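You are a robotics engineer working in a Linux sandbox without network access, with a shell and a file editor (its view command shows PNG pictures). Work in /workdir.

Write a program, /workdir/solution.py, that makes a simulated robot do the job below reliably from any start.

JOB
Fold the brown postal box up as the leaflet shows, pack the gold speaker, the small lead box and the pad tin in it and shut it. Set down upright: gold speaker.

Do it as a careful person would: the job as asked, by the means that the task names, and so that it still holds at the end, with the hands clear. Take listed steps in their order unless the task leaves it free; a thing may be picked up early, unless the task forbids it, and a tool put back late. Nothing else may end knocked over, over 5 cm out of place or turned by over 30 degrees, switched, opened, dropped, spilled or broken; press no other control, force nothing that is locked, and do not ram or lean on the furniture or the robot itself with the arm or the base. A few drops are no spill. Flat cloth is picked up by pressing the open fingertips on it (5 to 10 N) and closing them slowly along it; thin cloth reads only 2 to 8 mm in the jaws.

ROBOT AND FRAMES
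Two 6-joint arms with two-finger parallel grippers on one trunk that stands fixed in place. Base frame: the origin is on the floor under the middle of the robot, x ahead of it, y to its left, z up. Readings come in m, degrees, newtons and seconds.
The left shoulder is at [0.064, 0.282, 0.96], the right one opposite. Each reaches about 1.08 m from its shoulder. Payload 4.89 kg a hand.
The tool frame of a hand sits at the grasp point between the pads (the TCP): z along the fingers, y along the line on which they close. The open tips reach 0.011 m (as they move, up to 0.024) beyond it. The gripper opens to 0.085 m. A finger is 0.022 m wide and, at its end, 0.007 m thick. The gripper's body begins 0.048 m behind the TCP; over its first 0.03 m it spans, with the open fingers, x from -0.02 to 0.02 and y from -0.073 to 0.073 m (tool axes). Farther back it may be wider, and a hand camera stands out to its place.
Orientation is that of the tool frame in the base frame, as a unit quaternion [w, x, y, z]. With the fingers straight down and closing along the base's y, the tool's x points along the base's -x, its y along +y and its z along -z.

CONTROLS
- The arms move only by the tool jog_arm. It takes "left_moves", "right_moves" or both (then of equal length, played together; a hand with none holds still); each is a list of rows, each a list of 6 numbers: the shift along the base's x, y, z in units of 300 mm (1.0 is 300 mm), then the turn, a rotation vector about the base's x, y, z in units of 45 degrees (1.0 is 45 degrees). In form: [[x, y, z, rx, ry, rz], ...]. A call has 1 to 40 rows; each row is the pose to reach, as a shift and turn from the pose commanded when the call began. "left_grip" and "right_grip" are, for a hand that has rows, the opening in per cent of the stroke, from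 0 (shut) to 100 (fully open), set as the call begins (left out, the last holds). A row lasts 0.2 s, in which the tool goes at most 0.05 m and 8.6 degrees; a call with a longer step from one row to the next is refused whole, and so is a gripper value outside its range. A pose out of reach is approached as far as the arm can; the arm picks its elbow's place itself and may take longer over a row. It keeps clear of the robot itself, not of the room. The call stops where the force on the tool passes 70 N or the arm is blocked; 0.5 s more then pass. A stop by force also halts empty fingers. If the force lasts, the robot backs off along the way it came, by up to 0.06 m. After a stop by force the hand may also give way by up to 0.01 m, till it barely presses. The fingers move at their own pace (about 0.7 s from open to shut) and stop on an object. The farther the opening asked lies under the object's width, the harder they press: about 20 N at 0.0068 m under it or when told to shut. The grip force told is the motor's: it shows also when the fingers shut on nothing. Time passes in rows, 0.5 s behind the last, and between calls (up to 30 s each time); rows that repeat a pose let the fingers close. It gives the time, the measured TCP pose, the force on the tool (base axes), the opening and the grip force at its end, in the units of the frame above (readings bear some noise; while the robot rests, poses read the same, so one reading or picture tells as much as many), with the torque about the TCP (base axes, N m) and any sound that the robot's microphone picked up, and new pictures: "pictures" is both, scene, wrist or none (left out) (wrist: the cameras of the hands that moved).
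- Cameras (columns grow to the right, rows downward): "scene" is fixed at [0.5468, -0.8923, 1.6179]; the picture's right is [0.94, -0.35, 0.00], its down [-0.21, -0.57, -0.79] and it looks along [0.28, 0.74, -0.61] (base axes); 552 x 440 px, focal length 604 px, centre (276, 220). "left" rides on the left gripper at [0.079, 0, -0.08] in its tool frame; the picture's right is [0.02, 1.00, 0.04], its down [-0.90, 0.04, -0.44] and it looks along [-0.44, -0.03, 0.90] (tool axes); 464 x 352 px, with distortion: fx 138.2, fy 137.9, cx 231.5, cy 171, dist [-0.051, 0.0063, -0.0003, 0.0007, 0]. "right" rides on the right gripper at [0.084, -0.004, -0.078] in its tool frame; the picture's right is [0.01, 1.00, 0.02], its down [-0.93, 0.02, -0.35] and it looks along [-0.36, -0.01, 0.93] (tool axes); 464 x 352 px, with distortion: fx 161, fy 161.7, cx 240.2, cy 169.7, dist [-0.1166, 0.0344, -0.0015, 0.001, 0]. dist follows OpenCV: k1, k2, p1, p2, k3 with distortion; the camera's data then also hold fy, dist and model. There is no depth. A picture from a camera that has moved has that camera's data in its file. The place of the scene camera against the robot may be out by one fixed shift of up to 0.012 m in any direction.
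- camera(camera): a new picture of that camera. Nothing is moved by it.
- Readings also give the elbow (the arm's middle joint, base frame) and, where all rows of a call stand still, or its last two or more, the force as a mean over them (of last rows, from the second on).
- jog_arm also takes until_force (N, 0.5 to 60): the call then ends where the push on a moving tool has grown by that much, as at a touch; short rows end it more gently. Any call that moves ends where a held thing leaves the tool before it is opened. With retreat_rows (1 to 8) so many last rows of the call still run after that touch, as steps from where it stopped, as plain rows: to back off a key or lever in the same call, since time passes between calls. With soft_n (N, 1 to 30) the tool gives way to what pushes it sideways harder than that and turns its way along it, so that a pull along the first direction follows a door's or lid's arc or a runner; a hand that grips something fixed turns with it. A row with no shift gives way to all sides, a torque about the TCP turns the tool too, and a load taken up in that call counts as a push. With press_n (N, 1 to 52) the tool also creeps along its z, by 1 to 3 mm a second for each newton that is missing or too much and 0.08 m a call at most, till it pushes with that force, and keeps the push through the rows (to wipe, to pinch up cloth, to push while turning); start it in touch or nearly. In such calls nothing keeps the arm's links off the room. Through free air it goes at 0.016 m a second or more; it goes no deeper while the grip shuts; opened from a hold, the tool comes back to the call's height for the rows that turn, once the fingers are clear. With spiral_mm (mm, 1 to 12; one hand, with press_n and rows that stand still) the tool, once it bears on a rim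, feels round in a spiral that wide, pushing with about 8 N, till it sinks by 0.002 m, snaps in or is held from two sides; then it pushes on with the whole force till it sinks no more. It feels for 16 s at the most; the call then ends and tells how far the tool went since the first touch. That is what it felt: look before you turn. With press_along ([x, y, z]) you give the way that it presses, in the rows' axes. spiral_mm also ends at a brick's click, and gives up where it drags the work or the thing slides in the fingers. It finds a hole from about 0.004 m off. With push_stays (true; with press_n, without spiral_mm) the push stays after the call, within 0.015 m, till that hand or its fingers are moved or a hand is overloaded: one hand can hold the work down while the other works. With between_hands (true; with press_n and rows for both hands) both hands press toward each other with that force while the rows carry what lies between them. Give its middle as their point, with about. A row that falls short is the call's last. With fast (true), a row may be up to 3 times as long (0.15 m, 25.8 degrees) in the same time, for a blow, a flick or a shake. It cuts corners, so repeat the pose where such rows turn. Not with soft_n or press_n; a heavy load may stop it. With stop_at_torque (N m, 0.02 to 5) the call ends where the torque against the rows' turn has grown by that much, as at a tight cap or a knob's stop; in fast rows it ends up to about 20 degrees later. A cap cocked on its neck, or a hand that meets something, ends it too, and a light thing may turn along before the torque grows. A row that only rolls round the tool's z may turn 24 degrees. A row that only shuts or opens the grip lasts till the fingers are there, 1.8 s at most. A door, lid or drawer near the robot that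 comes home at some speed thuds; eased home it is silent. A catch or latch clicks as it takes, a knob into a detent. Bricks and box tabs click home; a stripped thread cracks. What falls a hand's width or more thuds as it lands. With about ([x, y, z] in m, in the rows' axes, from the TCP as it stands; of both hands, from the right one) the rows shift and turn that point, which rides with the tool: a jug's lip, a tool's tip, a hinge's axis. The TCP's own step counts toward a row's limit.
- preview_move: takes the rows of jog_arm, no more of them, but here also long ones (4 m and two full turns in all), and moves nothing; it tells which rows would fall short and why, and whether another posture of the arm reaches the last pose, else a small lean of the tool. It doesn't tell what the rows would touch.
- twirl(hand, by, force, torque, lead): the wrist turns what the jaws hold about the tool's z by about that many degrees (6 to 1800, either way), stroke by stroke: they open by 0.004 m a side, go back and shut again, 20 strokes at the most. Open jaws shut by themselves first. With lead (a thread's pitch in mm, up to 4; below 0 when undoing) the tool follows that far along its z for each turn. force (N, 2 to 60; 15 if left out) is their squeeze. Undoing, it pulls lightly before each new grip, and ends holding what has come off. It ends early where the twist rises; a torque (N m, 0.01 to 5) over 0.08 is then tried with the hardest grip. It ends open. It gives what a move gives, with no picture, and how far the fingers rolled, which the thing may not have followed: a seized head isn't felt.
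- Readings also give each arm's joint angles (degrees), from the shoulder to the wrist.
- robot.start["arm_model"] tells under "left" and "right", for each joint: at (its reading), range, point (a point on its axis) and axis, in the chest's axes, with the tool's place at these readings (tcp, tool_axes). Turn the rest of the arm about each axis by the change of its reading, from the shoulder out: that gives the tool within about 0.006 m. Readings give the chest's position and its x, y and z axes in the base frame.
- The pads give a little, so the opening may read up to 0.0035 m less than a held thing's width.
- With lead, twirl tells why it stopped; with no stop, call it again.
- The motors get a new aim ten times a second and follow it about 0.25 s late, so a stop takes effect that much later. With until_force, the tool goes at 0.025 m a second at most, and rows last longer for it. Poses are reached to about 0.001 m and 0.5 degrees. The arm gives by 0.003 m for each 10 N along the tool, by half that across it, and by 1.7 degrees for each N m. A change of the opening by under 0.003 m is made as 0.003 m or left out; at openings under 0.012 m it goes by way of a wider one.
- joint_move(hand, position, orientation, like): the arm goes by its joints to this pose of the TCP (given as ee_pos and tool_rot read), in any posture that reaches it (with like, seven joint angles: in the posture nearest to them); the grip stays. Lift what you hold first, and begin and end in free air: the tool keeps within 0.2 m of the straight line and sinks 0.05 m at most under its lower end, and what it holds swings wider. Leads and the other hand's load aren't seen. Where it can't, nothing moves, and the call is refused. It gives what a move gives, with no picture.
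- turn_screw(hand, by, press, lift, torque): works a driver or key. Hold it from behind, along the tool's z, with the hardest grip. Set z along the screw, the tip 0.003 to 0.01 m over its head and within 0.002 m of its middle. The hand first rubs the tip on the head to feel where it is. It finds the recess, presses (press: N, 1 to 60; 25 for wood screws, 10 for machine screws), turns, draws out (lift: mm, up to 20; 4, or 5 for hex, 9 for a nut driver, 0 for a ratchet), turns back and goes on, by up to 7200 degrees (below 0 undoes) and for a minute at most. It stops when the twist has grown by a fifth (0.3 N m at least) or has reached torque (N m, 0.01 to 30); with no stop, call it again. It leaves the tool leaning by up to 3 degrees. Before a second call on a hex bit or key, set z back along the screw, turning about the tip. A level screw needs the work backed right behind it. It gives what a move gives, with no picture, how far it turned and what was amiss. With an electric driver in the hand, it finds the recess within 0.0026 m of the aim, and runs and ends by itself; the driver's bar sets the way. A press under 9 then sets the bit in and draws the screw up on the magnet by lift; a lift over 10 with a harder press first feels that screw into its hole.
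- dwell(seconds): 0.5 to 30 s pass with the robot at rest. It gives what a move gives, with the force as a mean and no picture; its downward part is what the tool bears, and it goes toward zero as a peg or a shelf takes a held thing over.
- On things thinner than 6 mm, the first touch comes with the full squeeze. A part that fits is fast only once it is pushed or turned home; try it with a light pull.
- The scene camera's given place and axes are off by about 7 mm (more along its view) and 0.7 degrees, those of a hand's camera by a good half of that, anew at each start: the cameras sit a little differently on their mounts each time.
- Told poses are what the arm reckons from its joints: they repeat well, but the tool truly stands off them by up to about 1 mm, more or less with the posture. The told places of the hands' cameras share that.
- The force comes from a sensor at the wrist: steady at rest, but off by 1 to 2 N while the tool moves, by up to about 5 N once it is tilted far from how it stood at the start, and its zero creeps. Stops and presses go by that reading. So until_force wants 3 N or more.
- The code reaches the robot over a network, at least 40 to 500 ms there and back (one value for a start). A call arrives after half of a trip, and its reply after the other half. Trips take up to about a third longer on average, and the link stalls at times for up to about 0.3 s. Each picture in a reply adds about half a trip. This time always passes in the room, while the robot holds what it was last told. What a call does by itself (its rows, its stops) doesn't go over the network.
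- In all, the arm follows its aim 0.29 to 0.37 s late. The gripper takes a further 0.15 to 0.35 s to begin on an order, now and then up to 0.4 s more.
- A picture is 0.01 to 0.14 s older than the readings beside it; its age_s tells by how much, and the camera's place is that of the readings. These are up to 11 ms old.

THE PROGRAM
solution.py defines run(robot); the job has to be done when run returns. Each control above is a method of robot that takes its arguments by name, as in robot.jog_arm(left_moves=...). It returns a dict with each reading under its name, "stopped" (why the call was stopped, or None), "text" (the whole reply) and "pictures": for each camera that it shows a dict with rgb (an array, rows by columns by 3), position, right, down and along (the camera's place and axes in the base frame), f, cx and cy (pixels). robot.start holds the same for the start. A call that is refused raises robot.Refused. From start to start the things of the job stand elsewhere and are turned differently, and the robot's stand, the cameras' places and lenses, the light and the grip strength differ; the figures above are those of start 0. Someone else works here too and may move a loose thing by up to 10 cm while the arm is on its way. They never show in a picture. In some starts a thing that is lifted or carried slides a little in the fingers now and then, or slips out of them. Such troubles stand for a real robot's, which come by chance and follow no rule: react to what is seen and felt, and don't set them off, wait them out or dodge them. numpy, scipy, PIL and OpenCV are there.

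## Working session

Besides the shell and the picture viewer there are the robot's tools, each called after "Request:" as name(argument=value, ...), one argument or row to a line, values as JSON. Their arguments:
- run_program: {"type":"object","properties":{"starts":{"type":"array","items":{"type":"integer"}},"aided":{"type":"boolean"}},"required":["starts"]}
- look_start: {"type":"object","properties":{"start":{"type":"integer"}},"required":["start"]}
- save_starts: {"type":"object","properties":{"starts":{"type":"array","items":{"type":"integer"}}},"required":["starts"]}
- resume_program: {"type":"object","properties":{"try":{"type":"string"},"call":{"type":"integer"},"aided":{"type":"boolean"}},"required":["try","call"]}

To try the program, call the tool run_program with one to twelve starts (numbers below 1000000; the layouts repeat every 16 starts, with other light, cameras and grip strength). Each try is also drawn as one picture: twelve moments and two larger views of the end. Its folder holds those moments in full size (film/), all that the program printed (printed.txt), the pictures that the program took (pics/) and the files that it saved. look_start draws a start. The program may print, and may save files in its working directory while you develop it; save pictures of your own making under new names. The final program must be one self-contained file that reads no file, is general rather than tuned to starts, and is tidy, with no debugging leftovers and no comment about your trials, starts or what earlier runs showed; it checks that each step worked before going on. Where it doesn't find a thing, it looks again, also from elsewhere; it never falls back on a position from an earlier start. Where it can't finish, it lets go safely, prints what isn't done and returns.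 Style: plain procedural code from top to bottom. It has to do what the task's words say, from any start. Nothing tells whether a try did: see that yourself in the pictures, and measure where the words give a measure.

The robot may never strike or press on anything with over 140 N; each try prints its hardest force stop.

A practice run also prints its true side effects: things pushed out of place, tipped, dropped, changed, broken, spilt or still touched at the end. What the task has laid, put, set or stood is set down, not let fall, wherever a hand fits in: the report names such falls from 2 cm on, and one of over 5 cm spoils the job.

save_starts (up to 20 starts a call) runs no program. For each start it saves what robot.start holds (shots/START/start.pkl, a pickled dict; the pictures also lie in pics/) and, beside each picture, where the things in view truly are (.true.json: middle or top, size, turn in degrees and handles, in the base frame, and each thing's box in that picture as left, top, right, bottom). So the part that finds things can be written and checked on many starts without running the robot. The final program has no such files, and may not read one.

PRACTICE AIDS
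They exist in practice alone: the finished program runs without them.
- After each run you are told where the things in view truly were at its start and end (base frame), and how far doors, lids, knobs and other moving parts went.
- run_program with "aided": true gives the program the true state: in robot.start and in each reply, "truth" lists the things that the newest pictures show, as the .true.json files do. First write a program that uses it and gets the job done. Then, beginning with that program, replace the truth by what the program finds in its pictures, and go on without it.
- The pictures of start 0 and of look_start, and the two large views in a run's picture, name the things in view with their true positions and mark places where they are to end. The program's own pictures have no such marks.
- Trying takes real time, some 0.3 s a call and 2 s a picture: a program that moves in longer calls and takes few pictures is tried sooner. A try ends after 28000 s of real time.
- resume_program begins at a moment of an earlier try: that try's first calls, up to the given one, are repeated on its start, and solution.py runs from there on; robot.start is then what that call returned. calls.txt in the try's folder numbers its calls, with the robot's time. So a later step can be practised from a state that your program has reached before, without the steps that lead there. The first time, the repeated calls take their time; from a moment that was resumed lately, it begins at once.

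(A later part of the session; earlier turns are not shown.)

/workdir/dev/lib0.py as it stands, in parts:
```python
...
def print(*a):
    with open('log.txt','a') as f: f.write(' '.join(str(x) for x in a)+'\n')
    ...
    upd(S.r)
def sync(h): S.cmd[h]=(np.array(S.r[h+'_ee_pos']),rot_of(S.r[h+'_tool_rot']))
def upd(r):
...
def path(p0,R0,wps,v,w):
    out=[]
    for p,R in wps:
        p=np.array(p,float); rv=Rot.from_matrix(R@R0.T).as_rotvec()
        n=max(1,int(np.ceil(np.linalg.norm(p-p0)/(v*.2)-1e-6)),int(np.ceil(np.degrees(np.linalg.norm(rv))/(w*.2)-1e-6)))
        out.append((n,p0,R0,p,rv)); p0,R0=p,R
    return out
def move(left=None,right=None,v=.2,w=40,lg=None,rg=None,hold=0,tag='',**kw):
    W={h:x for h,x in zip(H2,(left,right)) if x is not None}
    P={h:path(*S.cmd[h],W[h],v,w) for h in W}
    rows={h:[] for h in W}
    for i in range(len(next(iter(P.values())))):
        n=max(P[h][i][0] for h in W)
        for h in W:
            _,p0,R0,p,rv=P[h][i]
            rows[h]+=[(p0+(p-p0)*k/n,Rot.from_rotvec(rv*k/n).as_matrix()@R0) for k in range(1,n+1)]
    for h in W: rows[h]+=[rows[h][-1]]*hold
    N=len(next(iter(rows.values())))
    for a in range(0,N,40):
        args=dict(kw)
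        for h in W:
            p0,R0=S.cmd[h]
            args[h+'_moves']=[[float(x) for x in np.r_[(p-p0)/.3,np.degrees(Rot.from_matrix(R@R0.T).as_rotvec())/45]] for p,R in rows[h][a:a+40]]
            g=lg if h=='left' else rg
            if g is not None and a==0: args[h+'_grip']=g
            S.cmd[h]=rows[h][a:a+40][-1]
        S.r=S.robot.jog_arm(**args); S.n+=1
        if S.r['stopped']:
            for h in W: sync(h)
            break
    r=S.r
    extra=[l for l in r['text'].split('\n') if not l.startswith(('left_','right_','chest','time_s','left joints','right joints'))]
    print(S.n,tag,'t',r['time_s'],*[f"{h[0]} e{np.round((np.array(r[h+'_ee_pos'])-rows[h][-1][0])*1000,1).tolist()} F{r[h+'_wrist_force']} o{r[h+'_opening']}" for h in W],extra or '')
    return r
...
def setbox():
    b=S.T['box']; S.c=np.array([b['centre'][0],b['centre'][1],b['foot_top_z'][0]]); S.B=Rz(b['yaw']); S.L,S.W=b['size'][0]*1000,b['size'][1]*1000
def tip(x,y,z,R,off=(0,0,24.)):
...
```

Request:
run_program(
  starts=[6],
  aided=true,
)

```text
start 6: the program ran to its end; ended at 118 s after 34 calls; force stops 0; side effects: post box is still touched; picture: runs/007_start6/film.png
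truly, at the start (base frame, m): brown postal box middle [0.479, 0.227, 0.742], turned -106.0 degrees; gold speaker middle [0.584, -0.137, 0.768], turned 31.0 degrees; brown postal box inside top [0.481, 0.227, 0.743], turned -106.0 degrees; small lead box middle [0.534, -0.093, 0.759], turned 112.0 degrees; pad tin middle [0.448, -0.07, 0.756], turned -2.0 degrees; brown postal box left side middle [0.517, 0.356, 0.742], turned to 0.0 degrees (shut 90.0, open 0.0); brown postal box left back ear middle [0.608, 0.329, 0.742], turned to 0.0 degrees (shut 90.0, open 0.0); brown postal box left front ear middle [0.425, 0.383, 0.742], turned to -0.0 degrees (shut 90.0, open 0.0); spray bottle middle [0.801, -0.327, 0.875], turned -148.0 degrees; brown postal box left lid wing middle [0.7, 0.288, 0.742], turned to 0.0 degrees (shut 90.0, open 0.0); brown postal box back wall middle [0.573, 0.2, 0.742], turned to -0.0 degrees (shut 90.0, open 0.0); brown postal box front wall middle [0.385, 0.255, 0.742], turned to -0.0 degrees (shut 90.0, open 0.0); order tray middle [0.524, -0.11, 0.746], turned -128.0 degrees; brown postal box wall top middle [0.353, 0.265, 0.742], turned to -0.0 degrees (shut 90.0, open 0.0); brown postal box lid middle [0.663, 0.173, 0.742], turned to -0.0 degrees (shut 90.0, open 0.0); brown postal box inner wall middle [0.321, 0.274, 0.742], turned to -0.0 degrees (shut 90.0, open 0.0)
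truly, at the end (base frame, m): brown postal box middle [0.48, 0.227, 0.742], turned -107.0 degrees; gold speaker middle [0.584, -0.137, 0.768], turned 31.0 degrees; brown postal box inside top [0.482, 0.226, 0.743], turned -107.0 degrees; small lead box middle [0.534, -0.093, 0.759], turned 112.0 degrees; brown postal box left side middle [0.51, 0.328, 0.772], turned to 86.9 degrees (shut 90.0, open 0.0); brown postal box right side middle [0.442, 0.098, 0.742], turned to 0.1 degrees (shut 90.0, open 0.0); brown postal box left front ear middle [0.428, 0.371, 0.771], turned to -35.0 degrees (shut 90.0, open 0.0); brown postal box left back ear middle [0.6, 0.318, 0.771], turned to -35.0 degrees (shut 90.0, open 0.0); brown postal box right back ear middle [0.532, 0.071, 0.742], turned to 0.0 degrees (shut 90.0, open 0.0); brown postal box right front ear middle [0.349, 0.126, 0.742], turned to 0.0 degrees (shut 90.0, open 0.0); brown postal box back wall middle [0.574, 0.198, 0.742], turned to 0.1 degrees (shut 90.0, open 0.0); brown postal box front wall middle [0.386, 0.255, 0.742], turned to 0.2 degrees (shut 90.0, open 0.0); brown postal box wall top middle [0.354, 0.264, 0.742], turned to -0.0 degrees (shut 90.0, open 0.0); brown postal box inner wall middle [0.322, 0.274, 0.742], turned to -0.0 degrees (shut 90.0, open 0.0); brown postal box right lid wing middle [0.632, 0.055, 0.742], turned to 0.1 degrees (shut 90.0, open 0.0); brown postal box left lid wing middle [0.701, 0.287, 0.742], turned to -0.0 degrees (shut 90.0, open 0.0)
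truly, parts that move: brown postal box left side turns from 90 (shut) to 0 (open) degrees: 0 at the start, 0 to 159.5 on the way, 86.9 at the end; brown postal box left back ear turns from 90 (shut) to 0 (open) degrees: 0 at the start, -72.2 to 0 on the way, -35 at the end; brown postal box left front ear turns from 90 (shut) to 0 (open) degrees: -0 at the start, -72.3 to -0 on the way, -35 at the end; brown postal box left lid wing turns from 90 (shut) to 0 (open) degrees: 0 at the start, 0 to 0 on the way, -0 at the end; brown postal box back wall turns from 90 (shut) to 0 (open) degrees: -0 at the start, -0 to 0.1 on the way, 0.1 at the end; brown postal box front wall turns from 90 (shut) to 0 (open) degrees: -0 at the start, -0 to 0.2 on the way, 0.2 at the end; brown postal box wall top turns from 90 (shut) to 0 (open) degrees: -0 at the start, -0 to -0 on the way, -0 at the end; brown postal box lid turns from 90 (shut) to 0 (open) degrees: -0 at the start, -0.1 to -0 on the way, -0.1 at the end
```

```bash
cd /workdir; cat $(ls -d runs/* | tail -1)/log.txt
```

```text
1  t 3.4 l e[-0.0, 0.5, 0.1] F[0.4, -0.2, 0.4] o0.0852 r e[-0.4, -0.0, -0.7] F[-0.4, -0.5, 0.8] o0.0 
2  t 5.6 l e[0.1, -0.1, 0.7] F[-0.4, 0.1, 0.1] o0.0852 r e[-0.1, 0.1, 8.6] F[-2.5, -1.5, 19.4] o0.0 
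3  t 9.9 l e[0.4, 1.7, 1.7] F[1.1, 5.3, 3.3] o0.0857 
4  box [0.479, 0.227, 0.742] -107.0 0 {'ls': 59.0}
5  t 12.5 l e[-0.1, -0.5, 0.4] F[0.2, 0.2, 0.2] o0.0852 
6  box [0.479, 0.227, 0.742] -107.0 0 {'ls': 27.5}
7  t 14.6 l e[-0.2, -0.2, 0.8] F[1.1, 0.2, 0.7] o0.0852 
8 a90 t 18.5 l e[-0.3, 0.4, -0.1] F[0.2, 3.0, -0.6] o0.0852 
9  box [0.479, 0.227, 0.742] -107.0 0 {'ls': 88.4}
10  t 22.9 l e[-0.5, -0.0, 0.4] F[0.8, 0.2, 0.9] o0.0852 
11  box [0.479, 0.227, 0.742] -107.0 0 {'ls': 45.8}
12 a90 t 27.1 l e[0.1, 0.4, -0.2] F[0.0, 2.2, 0.0] o0.0852 
13  box [0.48, 0.227, 0.742] -107.0 0 {'ls': 88.4}
14  t 31.5 l e[-0.5, -0.1, 0.4] F[0.1, 0.6, 1.4] o0.0852 
15  box [0.48, 0.227, 0.742] -107.0 0 {'ls': 48.6}
16 a90 t 35.8 l e[0.2, 0.6, 0.2] F[1.0, 3.5, -0.9] o0.0852 
18  box [0.48, 0.227, 0.742] -107.0 0 {'ls': 88.1}
19  t 60.8 l e[-0.5, -0.1, 0.7] F[0.5, 0.2, 1.2] o0.0852 
20  box [0.48, 0.227, 0.742] -107.0 0 {'ls': 50.6}
21 a120 t 65.2 l e[0.0, 0.0, 0.8] F[-0.5, 3.2, 1.0] o0.0852 
22  box [0.48, 0.227, 0.742] -107.0 0 {'ls': 117.6}
23  t 69.5 l e[-0.0, -0.1, 0.5] F[-0.4, 0.1, 2.1] o0.0852 
24  box [0.48, 0.227, 0.742] -107.0 0 {'ls': 62.3}
25 a150 t 73.8 l e[0.5, 1.9, 3.3] F[-1.9, 6.3, 9.0] o0.0857 
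26  box [0.48, 0.227, 0.742] -107.0 0 {'ls': 143.0, 'lfe': -17.7, 'lbe': -17.6}
27  t 78.0 l e[0.1, -0.2, 0.3] F[0.5, -0.3, 1.4] o0.0852 
28  box [0.48, 0.227, 0.742] -107.0 0 {'ls': 76.7, 'lfe': -4.4, 'lbe': -4.4}
29 a170 t 82.3 l e[1.6, 2.8, 4.3] F[1.8, 7.8, 10.8] o0.0864 
30  box [0.48, 0.226, 0.742] -107.0 0 {'ls': 159.5, 'lfe': -72.3, 'lbe': -72.2}
31  t 86.6 l e[-0.0, 0.3, 0.3] F[0.0, 0.1, 1.1] o0.0852 
32  box [0.48, 0.226, 0.742] -107.0 0 {'ls': 86.9, 'lfe': -35.0, 'lbe': -35.0}
34 dwell box [0.48, 0.227, 0.742] -107.0 0 {'ls': 86.9, 'lfe': -35.0, 'lbe': -35.0}
```

```bash
cd /workdir; cat > dev/vis.py <<'EOF'
import numpy as np, cv2, json, pickle
def load(p):
    c=json.load(open(p+'.json')); c={k:(np.array(v) if isinstance(v,list) else v) for k,v in c.items()}
    c['rgb']=cv2.imread(p+'.png')[:,:,::-1].copy(); return c
def project(c,P):
    d=P-c['position']; z=d@c['along']; zz=np.maximum(z,1e-6); x=d@c['right']/zz; y=d@c['down']/zz
    ok=z>0.01
    if 'dist' in c:
        k1,k2,p1,p2,k3=c['dist']; r2=x*x+y*y; ok&=r2<6; r2=np.minimum(r2,10); g=1+k1*r2+k2*r2*r2+k3*r2**3
        x,y=x*g+2*p1*x*y+p2*(r2+2*x*x),y*g+p1*(r2+2*y*y)+2*p2*x*y
    return np.stack([c['f']*x+c['cx'],c.get('fy',c['f'])*y+c['cy']],-1),ok
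def rect(c,o,yaw,xr,yr,res):
    a=np.radians(yaw); X,Y=np.meshgrid(np.arange(xr[0],xr[1],res),np.arange(yr[1],yr[0],-res))
    P=np.stack([o[0]+X*np.cos(a)-Y*np.sin(a),o[1]+X*np.sin(a)+Y*np.cos(a),o[2]+0*X],-1)
    uv,ok=project(c,P); uv[~ok]=-10
    return cv2.remap(c['rgb'],uv[...,0].astype('f4'),uv[...,1].astype('f4'),cv2.INTER_CUBIC)
def truth(i):
    seen={}
    for c in ['scene','left','right']:
        for t in json.load(open(f'/workdir/shots/{i}/pics/000_{c}.true.json'))['things']: seen[t['name'].replace('brown postal box','').strip() or 'box']=t
    return seen
EOF
python3 - <<'EOF'
import sys; sys.path.insert(0,'dev')
from vis import *
out=[]
for i in (6,2):
    b=truth(i)['box']; c=load(f'shots/{i}/pics/000_scene')
    im=rect(c,b['centre'][:2]+[b['foot_top_z'][1]],b['yaw'],(-.2,.2),(-.23,.35),.0005)
    im=cv2.convertScaleAbs(im,alpha=1.5)
    for x in range(-200,200,20): cv2.line(im,((x+200)*2,0),((x+200)*2,10),(255,0,0)); cv2.putText(im,str(x),((x+200)*2-10,22),0,.33,(255,0,0))
    for y in range(-220,350,20): cv2.line(im,(0,(350-y)*2),(10,(350-y)*2),(255,0,0)); cv2.putText(im,str(y),(12,(350-y)*2+4),0,.33,(255,0,0))
    out.append(im)
cv2.imwrite('tmp/a.png',np.hstack(out)[:,:,::-1])
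EOF
for g in egl osmesa; do MUJOCO_GL=$g python3 -c "
import mujoco
m=mujoco.MjModel.from_xml_string('<mujoco/>'); r=mujoco.Renderer(m); print('ok $g')" 2>&1 | tail -1; done
```

```text
AttributeError: 'NoneType' object has no attribute 'eglQueryString'
AttributeError: 'NoneType' object has no attribute 'glGetError'
```

View /workdir/tmp/a.png

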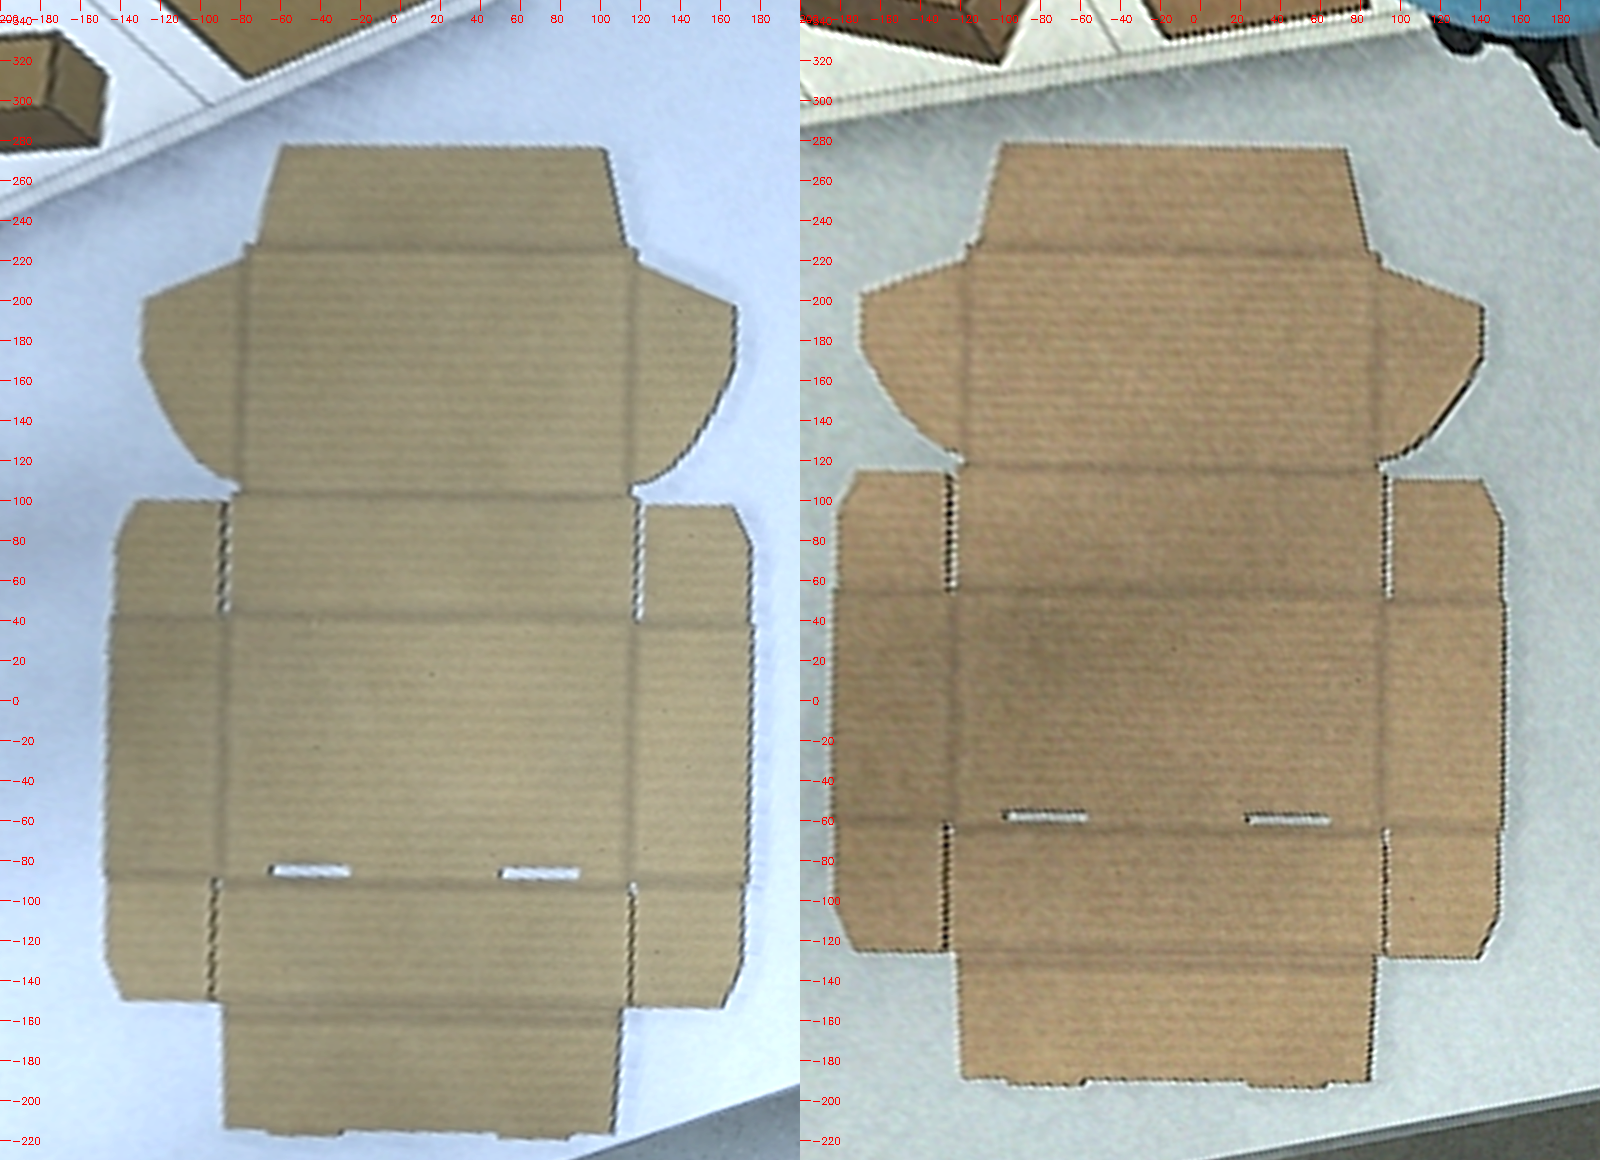

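Request:
save_starts(
  starts=[16,17,18,19,20,21,22,23,24,25,26,27,28,29,30,31],
)

```text
shots/16: start.pkl, pics/000_scene.true.json, pics/000_right.true.json, pics/000_left.true.json
shots/17: start.pkl, pics/000_scene.true.json, pics/000_right.true.json, pics/000_left.true.json
shots/18: start.pkl, pics/000_scene.true.json, pics/000_right.true.json, pics/000_left.true.json
shots/19: start.pkl, pics/000_scene.true.json, pics/000_right.true.json, pics/000_left.true.json
shots/20: start.pkl, pics/000_scene.true.json, pics/000_right.true.json, pics/000_left.true.json
shots/21: start.pkl, pics/000_scene.true.json, pics/000_right.true.json, pics/000_left.true.json
shots/22: start.pkl, pics/000_scene.true.json, pics/000_right.true.json, pics/000_left.true.json
shots/23: start.pkl, pics/000_scene.true.json, pics/000_right.true.json, pics/000_left.true.json
shots/24: start.pkl, pics/000_scene.true.json, pics/000_right.true.json, pics/000_left.true.json
shots/25: start.pkl, pics/000_scene.true.json, pics/000_right.true.json, pics/000_left.true.json
shots/26: start.pkl, pics/000_scene.true.json, pics/000_right.true.json, pics/000_left.true.json
shots/27: start.pkl, pics/000_scene.true.json, pics/000_right.true.json, pics/000_left.true.json
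shots/28: start.pkl, pics/000_scene.true.json, pics/000_right.true.json, pics/000_left.true.json
shots/29: start.pkl, pics/000_scene.true.json, pics/000_right.true.json, pics/000_left.true.json
shots/30: start.pkl, pics/000_scene.true.json, pics/000_right.true.json, pics/000_left.true.json
shots/31: start.pkl, pics/000_scene.true.json, pics/000_right.true.json, pics/000_left.true.json
```

```bash
cd /workdir; python3 - <<'EOF'
import sys; sys.path.insert(0,'dev')
from vis import *
tiles=[]
for i in range(32):
    T=truth(i); b=T['box']; a=np.radians(b['yaw']); R=np.array([[np.cos(a),np.sin(a),0],[-np.sin(a),np.cos(a),0],[0,0,1]]); c=np.array(b['centre'])
    f=lambda n,k,j:round(float((R@(np.array(T[n][k])-c)*1000)[j])) if n in T else None
    print(i,b['centre'],b['size'][:2],b['yaw'],'lidpiv',f('lid','pivot',1),'flappiv',f('lid flap','pivot',1),'flapc',f('lid flap','centre',1),'lidc',f('lid','centre',1),'topp',f('wall top','pivot',1),'innp',f('inner wall','pivot',1),'innc',f('inner wall','centre',1),T['gold speaker']['centre'][:2], [n for n in T if 'moves' not in T[n] and n not in ('box','inside','gold speaker','small lead box','pad tin','order tray','spray bottle','postal box leaflet')])
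    if i<16:
        im=rect(load(f'shots/{i}/pics/000_scene'),[0,0,b['foot_top_z'][0]],-90,(-.9,.7),(.1,1.5),.004)
        for x in np.arange(.2,1.5,.2): cv2.line(im,(0,int((1.5-x)/.004)),(400,int((1.5-x)/.004)),(255,255,0)); cv2.putText(im,f'{x:.1f}',(0,int((1.5-x)/.004)),0,.35,(255,0,0))
        for y in np.arange(-.6,.9,.2): cv2.line(im,(int((.9-y)/.004),0),(int((.9-y)/.004),350),(255,255*(abs(y)>.01)*1.,0))
        cv2.putText(im,str(i),(370,20),0,.6,(255,0,0),2); tiles.append(im[:350,:400])
cv2.imwrite('tmp/a.png',np.vstack([np.hstack(tiles[k:k+4]) for k in range(0,16,4)])[:,:,::-1])
EOF
```

```text
0 [0.802, 0.245, 0.74] [0.189, 0.128] -25.0 lidpiv 125 flappiv None flapc None lidc 184 topp -125 innp -132 innc -161 [0.851, -0.245] []
1 [0.489, 0.056, 0.744] [0.21, 0.13] -64.0 lidpiv 128 flappiv None flapc None lidc 189 topp None innp None innc None [0.48, -0.19] []
2 [0.532, 0.164, 0.743] [0.211, 0.119] -98.0 lidpiv 119 flappiv None flapc None lidc 175 topp -119 innp -125 innc -156 [0.593, -0.158] []
3 [0.506, 0.142, 0.738] [0.202, 0.129] -58.0 lidpiv 123 flappiv 243 flapc 268 lidc 183 topp None innp None innc None [0.364, -0.133] []
4 [0.503, 0.137, 0.748] [0.196, 0.137] -81.0 lidpiv 133 flappiv None flapc None lidc 196 topp -132 innp None innc None [0.526, -0.134] []
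5 [0.449, 0.295, 0.733] [0.198, 0.131] -7.0 lidpiv 129 flappiv 251 flapc 278 lidc 190 topp None innp None innc None [0.37, -0.054] []
6 [0.479, 0.227, 0.742] [0.208, 0.137] -106.0 lidpiv 128 flappiv None flapc None lidc 192 topp -128 innp -135 innc -165 [0.584, -0.137] []
7 [0.567, 0.203, 0.734] [0.185, 0.141] -160.0 lidpiv 133 flappiv 264 flapc 291 lidc 198 topp -134 innp -140 innc -171 [0.42, -0.053] []
8 [0.692, 0.125, 0.75] [0.204, 0.134] -83.0 lidpiv 127 flappiv None flapc None lidc 189 topp -127 innp -134 innc -163 [0.824, -0.157] []
9 [0.786, 0.165, 0.739] [0.196, 0.131] -10.0 lidpiv 124 flappiv None flapc None lidc 185 topp -125 innp -132 innc -160 [0.879, -0.179] []
10 [0.64, 0.178, 0.743] [0.196, 0.138] -110.0 lidpiv None flappiv None flapc None lidc None topp -128 innp -135 innc -164 [0.588, -0.179] []
11 [0.488, 0.158, 0.738] [0.208, 0.134] -129.0 lidpiv 125 flappiv 250 flapc 275 lidc 188 topp None innp None innc None [0.538, -0.166] []
12 [0.417, 0.247, 0.732] [0.186, 0.125] -96.0 lidpiv 122 flappiv 236 flapc 262 lidc 179 topp None innp None innc None [0.583, -0.041] []
13 [0.471, 0.124, 0.735] [0.209, 0.139] 1.0 lidpiv None flappiv None flapc None lidc None topp -130 innp -137 innc -167 [0.519, -0.324] []
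14 [0.379, 0.193, 0.743] [0.201, 0.12] -85.0 lidpiv 119 flappiv 230 flapc 256 lidc 175 topp None innp None innc None [0.316, -0.17] []
15 [0.505, 0.265, 0.734] [0.192, 0.135] -64.0 lidpiv 131 flappiv 257 flapc 284 lidc 195 topp None innp None innc None [0.596, -0.143] []
16 [0.802, 0.245, 0.74] [0.189, 0.128] -25.0 lidpiv 125 flappiv None flapc None lidc 184 topp -125 innp -132 innc -161 [0.851, -0.245] []
17 [0.489, 0.056, 0.744] [0.21, 0.13] -64.0 lidpiv 128 flappiv 249 flapc 276 lidc 189 topp -129 innp None innc None [0.48, -0.19] []
18 [0.532, 0.164, 0.743] [0.211, 0.119] -98.0 lidpiv 119 flappiv 229 flapc 255 lidc 175 topp -119 innp None innc None [0.593, -0.158] []
19 [0.506, 0.142, 0.738] [0.202, 0.129] -58.0 lidpiv 123 flappiv 243 flapc 268 lidc 183 topp None innp None innc None [0.364, -0.133] []
20 [0.503, 0.137, 0.748] [0.196, 0.137] -81.0 lidpiv 133 flappiv 259 flapc 287 lidc 196 topp None innp None innc None [0.526, -0.134] []
21 [0.449, 0.295, 0.733] [0.198, 0.131] -7.0 lidpiv 129 flappiv 251 flapc 278 lidc 190 topp None innp None innc None [0.37, -0.054] []
22 [0.479, 0.227, 0.742] [0.208, 0.137] -106.0 lidpiv 128 flappiv 254 flapc 280 lidc 192 topp None innp None innc None [0.584, -0.137] []
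23 [0.567, 0.203, 0.734] [0.185, 0.141] -160.0 lidpiv 133 flappiv 264 flapc 291 lidc 198 topp -134 innp -140 innc -171 [0.42, -0.053] []
24 [0.692, 0.125, 0.75] [0.204, 0.134] -83.0 lidpiv None flappiv None flapc None lidc None topp -127 innp -134 innc -163 [0.824, -0.157] []
25 [0.786, 0.165, 0.739] [0.196, 0.131] -10.0 lidpiv 124 flappiv 244 flapc 270 lidc 185 topp -125 innp None innc None [0.879, -0.179] []
26 [0.64, 0.178, 0.743] [0.196, 0.138] -110.0 lidpiv None flappiv None flapc None lidc None topp -128 innp -135 innc -164 [0.588, -0.179] []
27 [0.488, 0.158, 0.738] [0.208, 0.134] -129.0 lidpiv 125 flappiv None flapc None lidc 188 topp -126 innp None innc None [0.538, -0.166] []
28 [0.417, 0.247, 0.732] [0.186, 0.125] -96.0 lidpiv 122 flappiv 236 flapc 262 lidc 179 topp None innp None innc None [0.583, -0.041] []
29 [0.471, 0.124, 0.735] [0.209, 0.139] 1.0 lidpiv 131 flappiv 260 flapc 286 lidc 196 topp -130 innp None innc None [0.519, -0.324] []
30 [0.379, 0.193, 0.743] [0.201, 0.12] -85.0 lidpiv 119 flappiv 230 flapc 256 lidc 175 topp None innp None innc None [0.316, -0.17] []
31 [0.505, 0.265, 0.734] [0.192, 0.135] -64.0 lidpiv 131 flappiv 257 flapc 284 lidc 195 topp None innp None innc None [0.596, -0.143] []
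```

View /workdir/tmp/a.png

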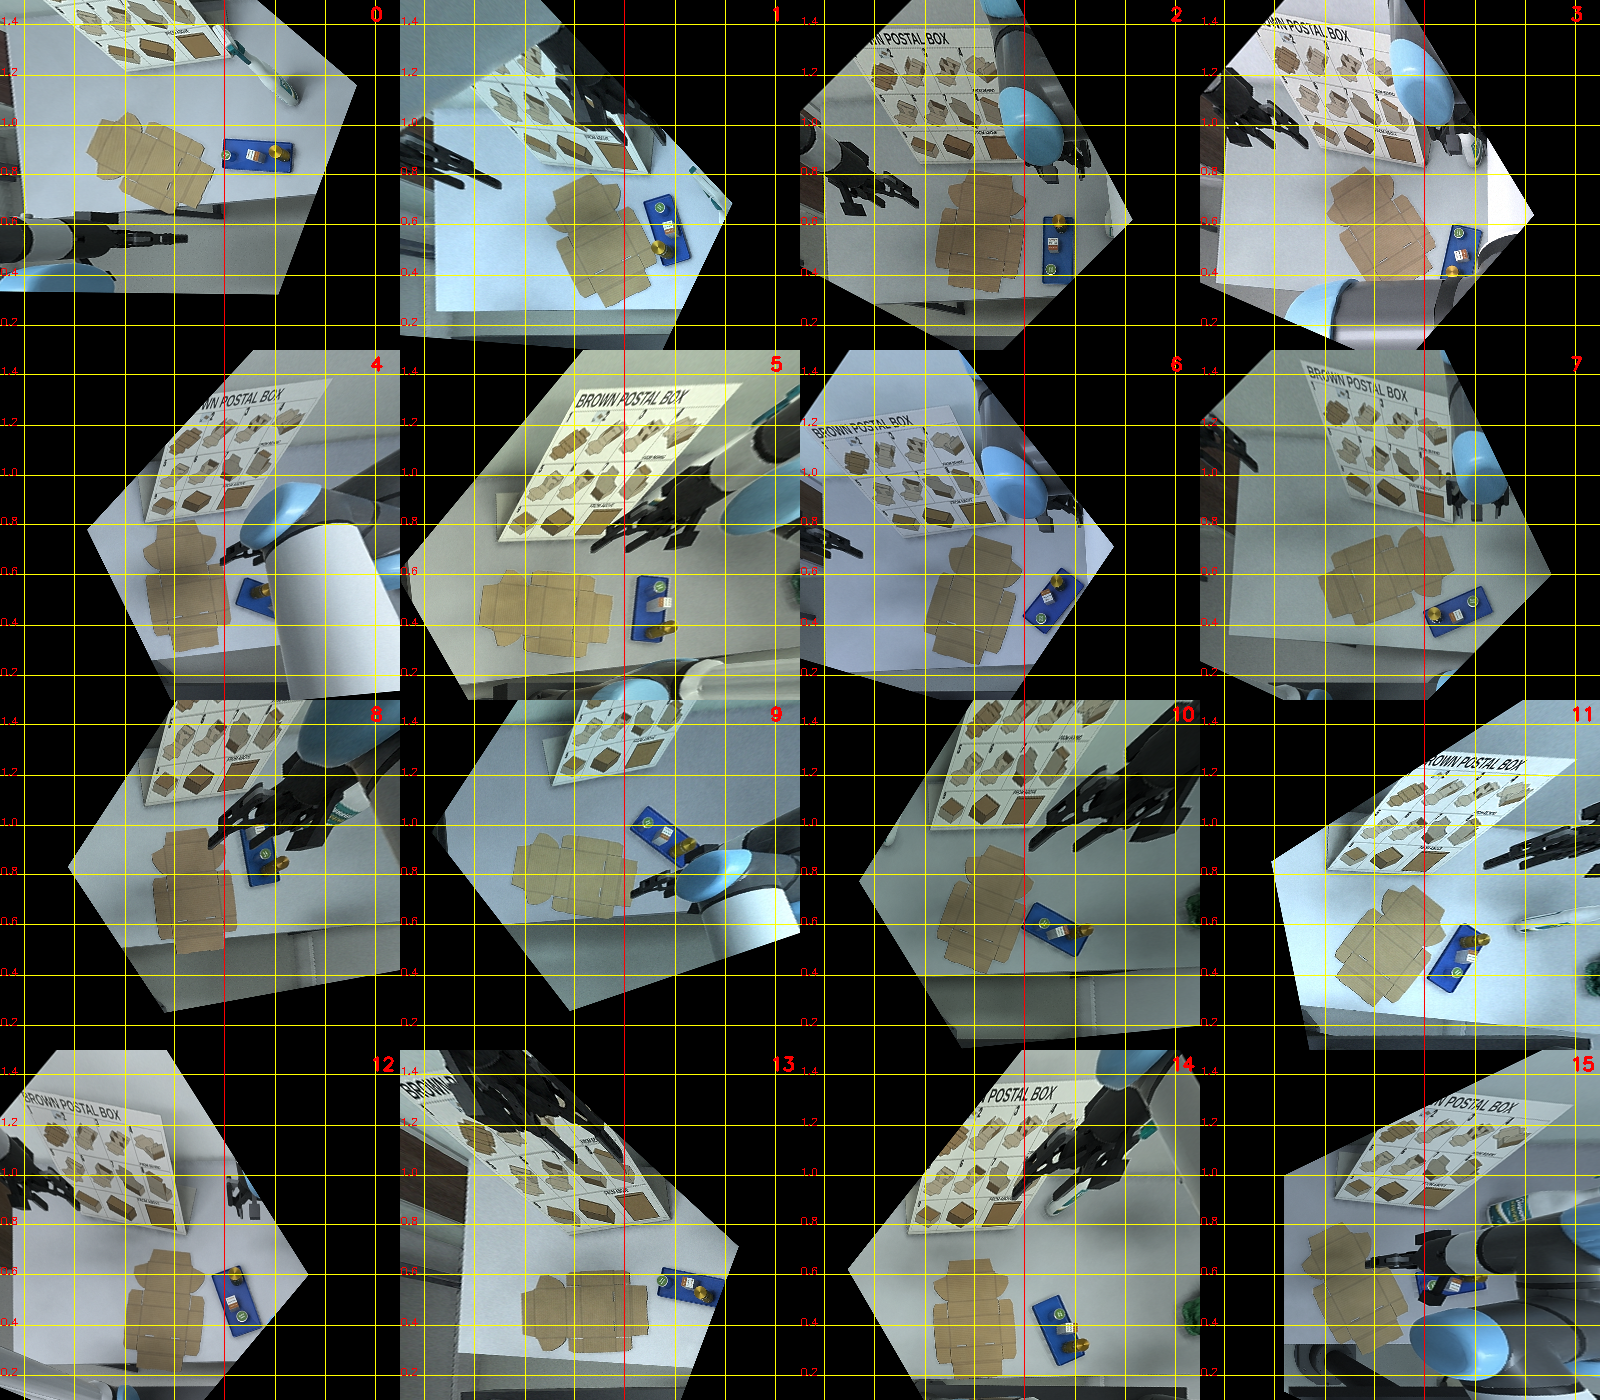

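```bash
cd /workdir
cat > dev/sim.py <<'EOF'
"""Rough home-made model of card + two floating grippers with a jog_arm look-alike."""
import numpy as np, mujoco, cv2, pickle
from scipy.spatial.transform import Rotation as Rot
from scipy.spatial import ConvexHull
HS=('left','right')
def panels(L,W,H):
    Ll=W-9.8; F=.86*H; D=.83*H; a=L/2; b=W/2; P={}
    def rect(x0,x1,y0,y1): return [(x0,y0),(x1,y0),(x1,y1),(x0,y1)]
    P['floor']=(None,(0,0),None,rect(-a,a,-b,b),0)
    P['f']=('floor',(0,-b),(-1,0),rect(-a,a,-b-H,-b),L)
    P['t']=('f',(0,-b-H),(-1,0),rect(-a+4,a-4,-b-H-6.6,-b-H),L)
    P['i']=('t',(0,-b-H-6.6),(-1,0),rect(-a+4,a-4,-b-2*H-4.6,-b-H-6.6),L)
    P['b']=('floor',(0,b),(1,0),rect(-a+3,a-3,b,b+H),L)
    P['l']=('b',(0,b+H),(1,0),rect(-a+5,a-5,b+H,b+H+Ll),L-10)
    y=b+H+Ll
    P['fl']=('l',(0,y),(1,0),[(-a+11,y),(a-11,y),(a-22,y+F),(-a+22,y+F)],L-22)
    for s,n in ((-1,'n'),(1,'r')):
        P[n+'s']=('floor',(s*a,0),(0,-s),rect(s*a,s*(a+H),-b+3.3,b-3.3),W-7)
        for q,e in ((-1,'fe'),(1,'be')):
            y0=q*(b-3.3)
            P[n+e]=(n+'s',(s*(a+H/2),y0),(q,0),[(s*(a+2.5),y0),(s*(a+H-2),y0),(s*(a+H-2),y0+q*.68*H),(s*(a+H-11),y0+q*H),(s*(a+2.5),y0+q*H)],H-4)
        y0=b+H
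        P[n+'w']=('l',(s*(a-5),y0+Ll/2),(0,-s),[(s*(a-5+d*D),y0+k*Ll) for d,k in ((0,.04),(.3,.1),(.6,.24),(1,.55),(1,.78),(0,.95))],.9*Ll)
    return P
def link(o):
    y=o/2-5.6; return np.sqrt(57.5**2-y*y)-33.2   # tip beyond TCP, mm
class Refused(Exception): pass
class Sim:
    Refused=Refused
    def __init__(s,L=200,W=130,H=61,pose=(.5,.2,0),z=.74,kk=1.26,sett=.6,mu=1.,mub=None,muc=.45,mut=.5,items=False,seed=0):
        s.P=P=panels(L,W,H); s.dims=(L,W,H); s.z=z; s.sett=sett; s.rng=np.random.default_rng(seed); mub=mub or mu*.7
        meshes=''
        def body(n):
            nonlocal meshes
            par,piv,ax,poly,cl=P[n]; pp=P[par][1] if par else (0,0)
            v=' '.join(f'{(x-piv[0])/1e3} {(y-piv[1])/1e3} {zz}' for x,y in poly for zz in (-.0014,.0014))
            meshes+=f'<mesh name="{n}" vertex="{v}"/>'
            if par: t=f'<body name="{n}" pos="{(piv[0]-pp[0])/1e3} {(piv[1]-pp[1])/1e3} 0"><joint name="{n}" axis="{ax[0]} {ax[1]} 0" stiffness="{kk*cl/1e3}" damping="{.03*cl/1e3}" armature="0.00006" range="-170 178"/>'
            else: t=f'<body name="{n}" pos="{pose[0]} {pose[1]} {z+.0014}" euler="0 0 {pose[2]}"><freejoint/>'
            t+=f'<geom name="{n}" type="mesh" mesh="{n}" density="180" friction="{muc}" contype="1" conaffinity="1"/>'
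            return t+''.join(body(c) for c in P if P[c][0]==n)+'</body>'
        box=body('floor'); hands=''; act=''
        for h,y in (('left',.3),('right',-.2)):
            g='contype="0" conaffinity="1" priority="2"'
            hands+=f'<body name="{h}" pos=".55 {y} 1.02" quat="0 0 1 0" gravcomp="1"><joint name="{h}" type="free"/><inertial pos="0 0 0" mass="1" diaginertia=".01 .01 .01"/>'
            hands+=f'<geom name="{h}base" type="cylinder" size=".038 .1" pos="0 0 -.168" {g} friction=".5"/><geom name="{h}cam" type="box" size=".02 .02 .016" pos=".088 0 -.094" euler="0 -25 0" {g} friction=".5"/>'
            for q in (-1,1):
                hands+=f'<geom name="{h}k{q}" type="box" size=".012 .006 .026" {g} friction=".5"/><geom name="{h}s{q}" type="box" size=".0195 .005 .03" {g} friction=".5"/>'
                hands+=f'<body gravcomp="1"><joint name="{h}y{q}" type="slide" axis="0 {q} 0" damping="100"/><joint name="{h}z{q}" type="slide" axis="0 0 1" damping="100"/><inertial pos="0 0 0" mass=".1" diaginertia=".0001 .0001 .0001"/>'
                hands+=f'<geom name="{h}pad{q}" type="box" size=".011 .0023 .01875" pos="0 {q*.0023} -.01875" {g} friction="{mu}"/><geom name="{h}back{q}" type="box" size=".0075 .002 .017" pos="0 {q*.006} -.022" {g} friction="{mub}"/>'
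                hands+=f'<geom name="{h}fol{q}" type="box" size=".0135 .014 .006" pos="0 {q*.017} -.047" euler="{-q*20} 0 0" {g} friction=".5"/></body>'
                act+=f'<position name="{h}y{q}" joint="{h}y{q}" kp="15000" forcerange="-100 100"/><position name="{h}z{q}" joint="{h}z{q}" kp="30000"/>'
            hands+='</body>'
        xml=f'''<mujoco><option timestep="0.002" integrator="implicitfast" cone="elliptic" impratio="10"><flag midphase="disable" multiccd="enable"/></option>
        <default><geom solref="0.004 1" solimp="0.98 0.999 0.0005"/></default><asset>{meshes}</asset>
        <worldbody><geom name="table" type="plane" size="2 2 .1" pos="0 0 {z}" friction="{mut}" priority="1"/>{box}{hands}</worldbody><actuator>{act}</actuator></mujoco>'''
        s.m=m=mujoco.MjModel.from_xml_string(xml); s.d=d=mujoco.MjData(m)
        s.names=[n for n in P if n!='floor']; s.qi=np.array([m.joint(n).qposadr[0] for n in s.names])
        s.cmd={}; s.o={h:85. for h in HS}; s.og=dict(s.o); s.ix={}
        for h in HS:
            j=m.joint(h); a=j.qposadr[0]; v=j.dofadr[0]; m.dof_damping[v:v+3]=120; m.dof_damping[v+3:v+6]=1.2
            s.cmd[h]=(d.qpos[a:a+3].copy(),Rot.from_quat([0,1,0,0]))
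            s.ix[h]=(a,v,[m.joint(f'{h}y{q}').qposadr[0] for q in (-1,1)])
            for q in (-1,1): d.joint(f'{h}y{q}').qpos=.0425; d.joint(f'{h}z{q}').qpos=.011
        s.frames=[]; s.track=[]; s.touch={}; s.locked=False; s.sound=''; s.fmax=0; s.F={}; s.err={h:np.zeros(3) for h in HS}
        s.advance(s.cmd,s.cmd,.2); s.start=s.read(None)
    def angles(s): return dict(zip(s.names,np.degrees(s.d.qpos[s.qi])))
    def opening(s,h): return 1000*s.d.qpos[s.ix[h][2]].sum()
    def advance(s,A,B,T):
        m,d=s.m,s.d; n=max(1,round(T/.02)); e=np.zeros(3)
        RV={h:(B[h][1]*A[h][1].inv()).as_rotvec() for h in HS}
        Q={h:np.ascontiguousarray((Rot.from_rotvec(np.outer(np.arange(1,n+1)/n,RV[h]))*A[h][1]).as_quat()[:,[3,0,1,2]]) for h in HS}
        for k in range(n):
            for h in HS:
                o=s.opening(h); prev=s.o[h]
                s.o[h]=max(s.o[h]+np.clip(s.og[h]-s.o[h],-2.4,2.4),o-3.2 if s.og[h]<o-3.2 and abs(d.joint(h+'y1').qvel[0])<.02 else -9,0)
                if s.o[h]!=prev or d.time<.1:
                    zt=link(o); th=np.arctan2(37,44)-np.arcsin((o/2-5.6)/57.5)
                    for q in (-1,1):
                        d.actuator(f'{h}y{q}').ctrl=s.o[h]/2000; d.actuator(f'{h}z{q}').ctrl=link(max(s.o[h],o-3))/1000
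                        for nm,p0,p1 in (('k',(30.6+31.5*np.cos(th)+4.1*np.sin(th),-83.5+31.5*np.sin(th)-4.1*np.cos(th)),(o/2+25.5,zt-51)),('s',(13.2,-77.5),(o/2+7.6,zt-44.5))):
                            g=m.geom(f'{h}{nm}{q}'); g.pos=[0,q*(p0[0]+p1[0])/2000,(p0[1]+p1[1])/2000]; an=-np.arctan2(q*(p1[0]-p0[0]),p1[1]-p0[1]); g.quat=[np.cos(an/2),np.sin(an/2),0,0]; m.geom_sameframe[g.id]=0
            for j in range(5):
                u=(k+(j+1)/5)/n
                for h in HS:
                    a,v,_=s.ix[h]
                    s.F[h]=f=3000*(A[h][0]+(B[h][0]-A[h][0])*u+s.err[h]-d.qpos[a:a+3]); d.qfrc_applied[v:v+3]=f+120*(B[h][0]-A[h][0])/T
                    mujoco.mju_subQuat(e,Q[h][k],d.qpos[a+3:a+7]); d.qfrc_applied[v+3:v+6]=34*e
                mujoco.mj_step(m,d,2)
            q=d.qpos[s.qi]; q0=m.qpos_spring[s.qi]; el=np.radians(13)
            m.qpos_spring[s.qi]=np.where(q>0,np.maximum(q0,s.sett*(q-el)),np.where(q0<=0,np.minimum(q0,s.sett*(q+el)),q0))
            an=s.angles()
            if not s.locked and an['f']>84 and an['f']+an['t']+an['i']>267:
                s.locked=True; s.sound='click'
            if s.locked:
                for nm in 'fti': j=m.joint(nm); j.stiffness=8; m.dof_damping[j.dofadr[0]]=.05; m.qpos_spring[j.qposadr[0]]=np.pi/2
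            if k%3==0:
                for g1,g2 in d.contact.geom:
                    key=(int(g1),int(g2)); s.touch[key]=1
                s.fmax=max(s.fmax,*[np.linalg.norm(f) for f in s.F.values()])
        s.frames.append((d.time,d.geom_xpos.copy(),d.geom_xmat.copy(),s.angles()))
        s.track.append({h:(B[h][0].copy(),B[h][1].as_matrix(),s.opening(h)) for h in HS})
    def contacts(s):
        out=set()
        for a,b in s.touch:
            n=sorted([s.m.geom(a).name,s.m.geom(b).name],key=len)
            if 'table' in n and not n[1].startswith(HS): continue
            if 'pad' in n[1] or 'back' in n[1]: continue
            out.add(n[0]+'~'+n[1].replace('-1','').replace('1',''))
        s.touch={}; return ' '.join(sorted(out))
    def boxpose(s):
        q=s.d.qpos; R=Rot.from_quat(q[[4,5,6,3]]).as_matrix()
        return q[:3].copy(),np.degrees(np.arctan2(R[1,0],R[0,0])),np.degrees(np.arccos(min(1,R[2,2])))
    def read(s,stopped):
        r={'stopped':stopped,'time_s':round(s.d.time,1),'text':s.sound,'pictures':{}}; s.sound=''
        for h in HS:
            a=s.ix[h][0]; r[h+'_ee_pos']=s.d.qpos[a:a+3].round(4).tolist(); r[h+'_tool_rot']=s.d.qpos[a+3:a+7].tolist()
            r[h+'_wrist_force']=(-s.F[h]+s.rng.normal(0,.3,3)).round(1).tolist(); r[h+'_opening']=round(s.opening(h)/1000,4)
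        return r
    def jog_arm(s,left_moves=None,right_moves=None,left_grip=None,right_grip=None,until_force=None,**kw):
        M={'left':left_moves,'right':right_moves}; c0=dict(s.cmd); N=len(left_moves or right_moves); stop=None; F0=dict(s.F)
        for h,g in zip(HS,(left_grip,right_grip)):
            if g is not None: s.og[h]=g*.85
        for k in range(N):
            B={h:(c0[h][0]+.3*np.array(M[h][k][:3]),Rot.from_rotvec(np.radians(45)*np.array(M[h][k][3:]))*c0[h][1]) if M[h] else c0[h] for h in HS}
            for h in HS:
                if np.linalg.norm(B[h][0]-s.cmd[h][0])>.0501 or (B[h][1]*s.cmd[h][1].inv()).magnitude()>np.radians(8.61): raise Refused('row too long')
            if until_force:
                A=s.cmd; n=max(1,int(max(np.linalg.norm(B[h][0]-A[h][0]) for h in HS)/.0005))
                for j in range(1,n+1):
                    C={h:(A[h][0]+(B[h][0]-A[h][0])*j/n,B[h][1]) for h in HS}; s.advance(s.cmd,C,.02); s.cmd=C; s.frames.pop()
                    if any(M[h] and np.linalg.norm(s.F[h]-F0[h])>until_force for h in HS): stop='force'; break
                if stop:
                    s.cmd={h:(s.d.qpos[s.ix[h][0]:s.ix[h][0]+3].copy()-s.err[h],s.cmd[h][1]) if M[h] else s.cmd[h] for h in HS}; break
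            else: s.advance(s.cmd,B,.2); s.cmd=B
        s.advance(s.cmd,s.cmd,.3)
        return s.read(stop)
    def dwell(s,seconds): s.advance(s.cmd,s.cmd,.3); return s.read(None)
    def hulls(s):
        m=s.m; out={}
        for g in range(m.ngeom):
            t=m.geom_type[g]; z=m.geom_size[g]
            if t==7: k=m.geom_dataid[g]; v=m.mesh_vert[m.mesh_vertadr[k]:m.mesh_vertadr[k]+m.mesh_vertnum[k]].astype(float)
            elif t==6: v=np.array([[a,b,c] for a in (-1,1) for b in (-1,1) for c in (-1,1)])*z
            elif t==5: v=np.array([[z[0]*np.cos(a),z[0]*np.sin(a),c*z[1]] for a in np.arange(10)*np.pi/5 for c in (-1,1)])
            else: continue
            hh=ConvexHull(v); out[g]=(v,hh.simplices,hh.equations[:,:3])
        return out
    def draw(s,fr,centre,az,el,size=(400,320),scale=900):
        t,X,M,an=fr; az,el=np.radians([az,el]); f=np.array([np.cos(el)*np.cos(az),np.cos(el)*np.sin(az),-np.sin(el)]); r=np.array([np.sin(az),-np.cos(az),0]); dn=np.cross(f,r)
        if not hasattr(s,'hl'): s.hl=s.hulls()
        im=np.full((size[1],size[0],3),225,np.uint8); Z=np.full(im.shape[:2],9.); ID=np.zeros(im.shape[:2],int); yy,xx=np.mgrid[:size[1],:size[0]]
        for g,(v,tri,nr) in s.hl.items():
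            R=M[g].reshape(3,3); w=v@R.T+X[g]-centre; u=np.c_[w@r*scale+size[0]/2,w@dn*scale+size[1]/2,w@f]; nm=s.m.geom(g).name
            col=np.array((200,120,120) if nm.startswith('left') else (120,170,120) if nm.startswith('right') else (70,120,230) if nm[-1] in 'ew' else (110,170,215))
            for tr,n in zip(tri,nr@R.T):
                if n@f>-1e-3: continue
                p=u[tr]; x0,y0=np.maximum(np.floor(p[:,:2].min(0)).astype(int),0); x1,y1=np.minimum(np.ceil(p[:,:2].max(0)).astype(int)+1,size)
                if x1<=x0 or y1<=y0: continue
                mk=np.zeros((y1-y0,x1-x0),np.uint8); cv2.fillConvexPoly(mk,np.round((p[:,:2]-[x0,y0])*16).astype(np.int32),1,shift=4); sl=np.s_[y0:y1,x0:x1]
                z=np.clip(p[0,2]-((xx[sl]-p[0,0])*(n@r)+(yy[sl]-p[0,1])*(n@dn))/scale/(n@f),p[:,2].min(),p[:,2].max()); k=(mk>0)&(z<Z[sl])
                Z[sl][k]=z[k]; ID[sl][k]=g; im[sl][k]=col*(.65+.35*(n@np.array([-.5,-.3,.8])))
        im[:-1,:-1][(ID[1:,:-1]!=ID[:-1,:-1])|(ID[:-1,1:]!=ID[:-1,:-1])]=40
        cv2.putText(im,f'{t:.1f}',(3,14),0,.45,(0,0,0)); return im
    def film(s,t0,t1,centre,az,el,n=12,cols=4,path='/workdir/tmp/a.png',**kw):
        T=np.array([f[0] for f in s.frames]); ims=[s.draw(s.frames[np.argmin(abs(T-t))],np.array(centre),az,el,**kw) for t in np.linspace(t0,t1,n)]
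        cv2.imwrite(path,np.vstack([np.hstack(ims[k:k+cols]) for k in range(0,n,cols)]))
EOF
python3 -c "
import sys,time; sys.path.insert(0,'dev')
from sim import *
s=Sim(); t=time.time(); r=s.jog_arm(left_moves=[[0,0,-.03*k,0,0,0] for k in range(1,26)],left_grip=0); print(time.time()-t,r)
s.film(0,5,(.5,.2,.82),20,25,n=4,scale=600)"
```

```text
0.5818402767181396 {'stopped': None, 'time_s': 5.5, 'text': '', 'pictures': {}, 'left_ee_pos': [0.55, 0.3, 0.795], 'left_tool_rot': [0.0, 0.0, 1.0, -9.120430430019303e-16], 'left_wrist_force': [0.4, 0.3, -0.2], 'left_opening': np.float64(0.0), 'right_ee_pos': [0.55, -0.2, 1.02], 'right_tool_rot': [0.0, 0.0, 1.0, -9.98124806707996e-16], 'right_wrist_force': [-0.4, -0.2, 0.0], 'right_opening': np.float64(0.085)}
```

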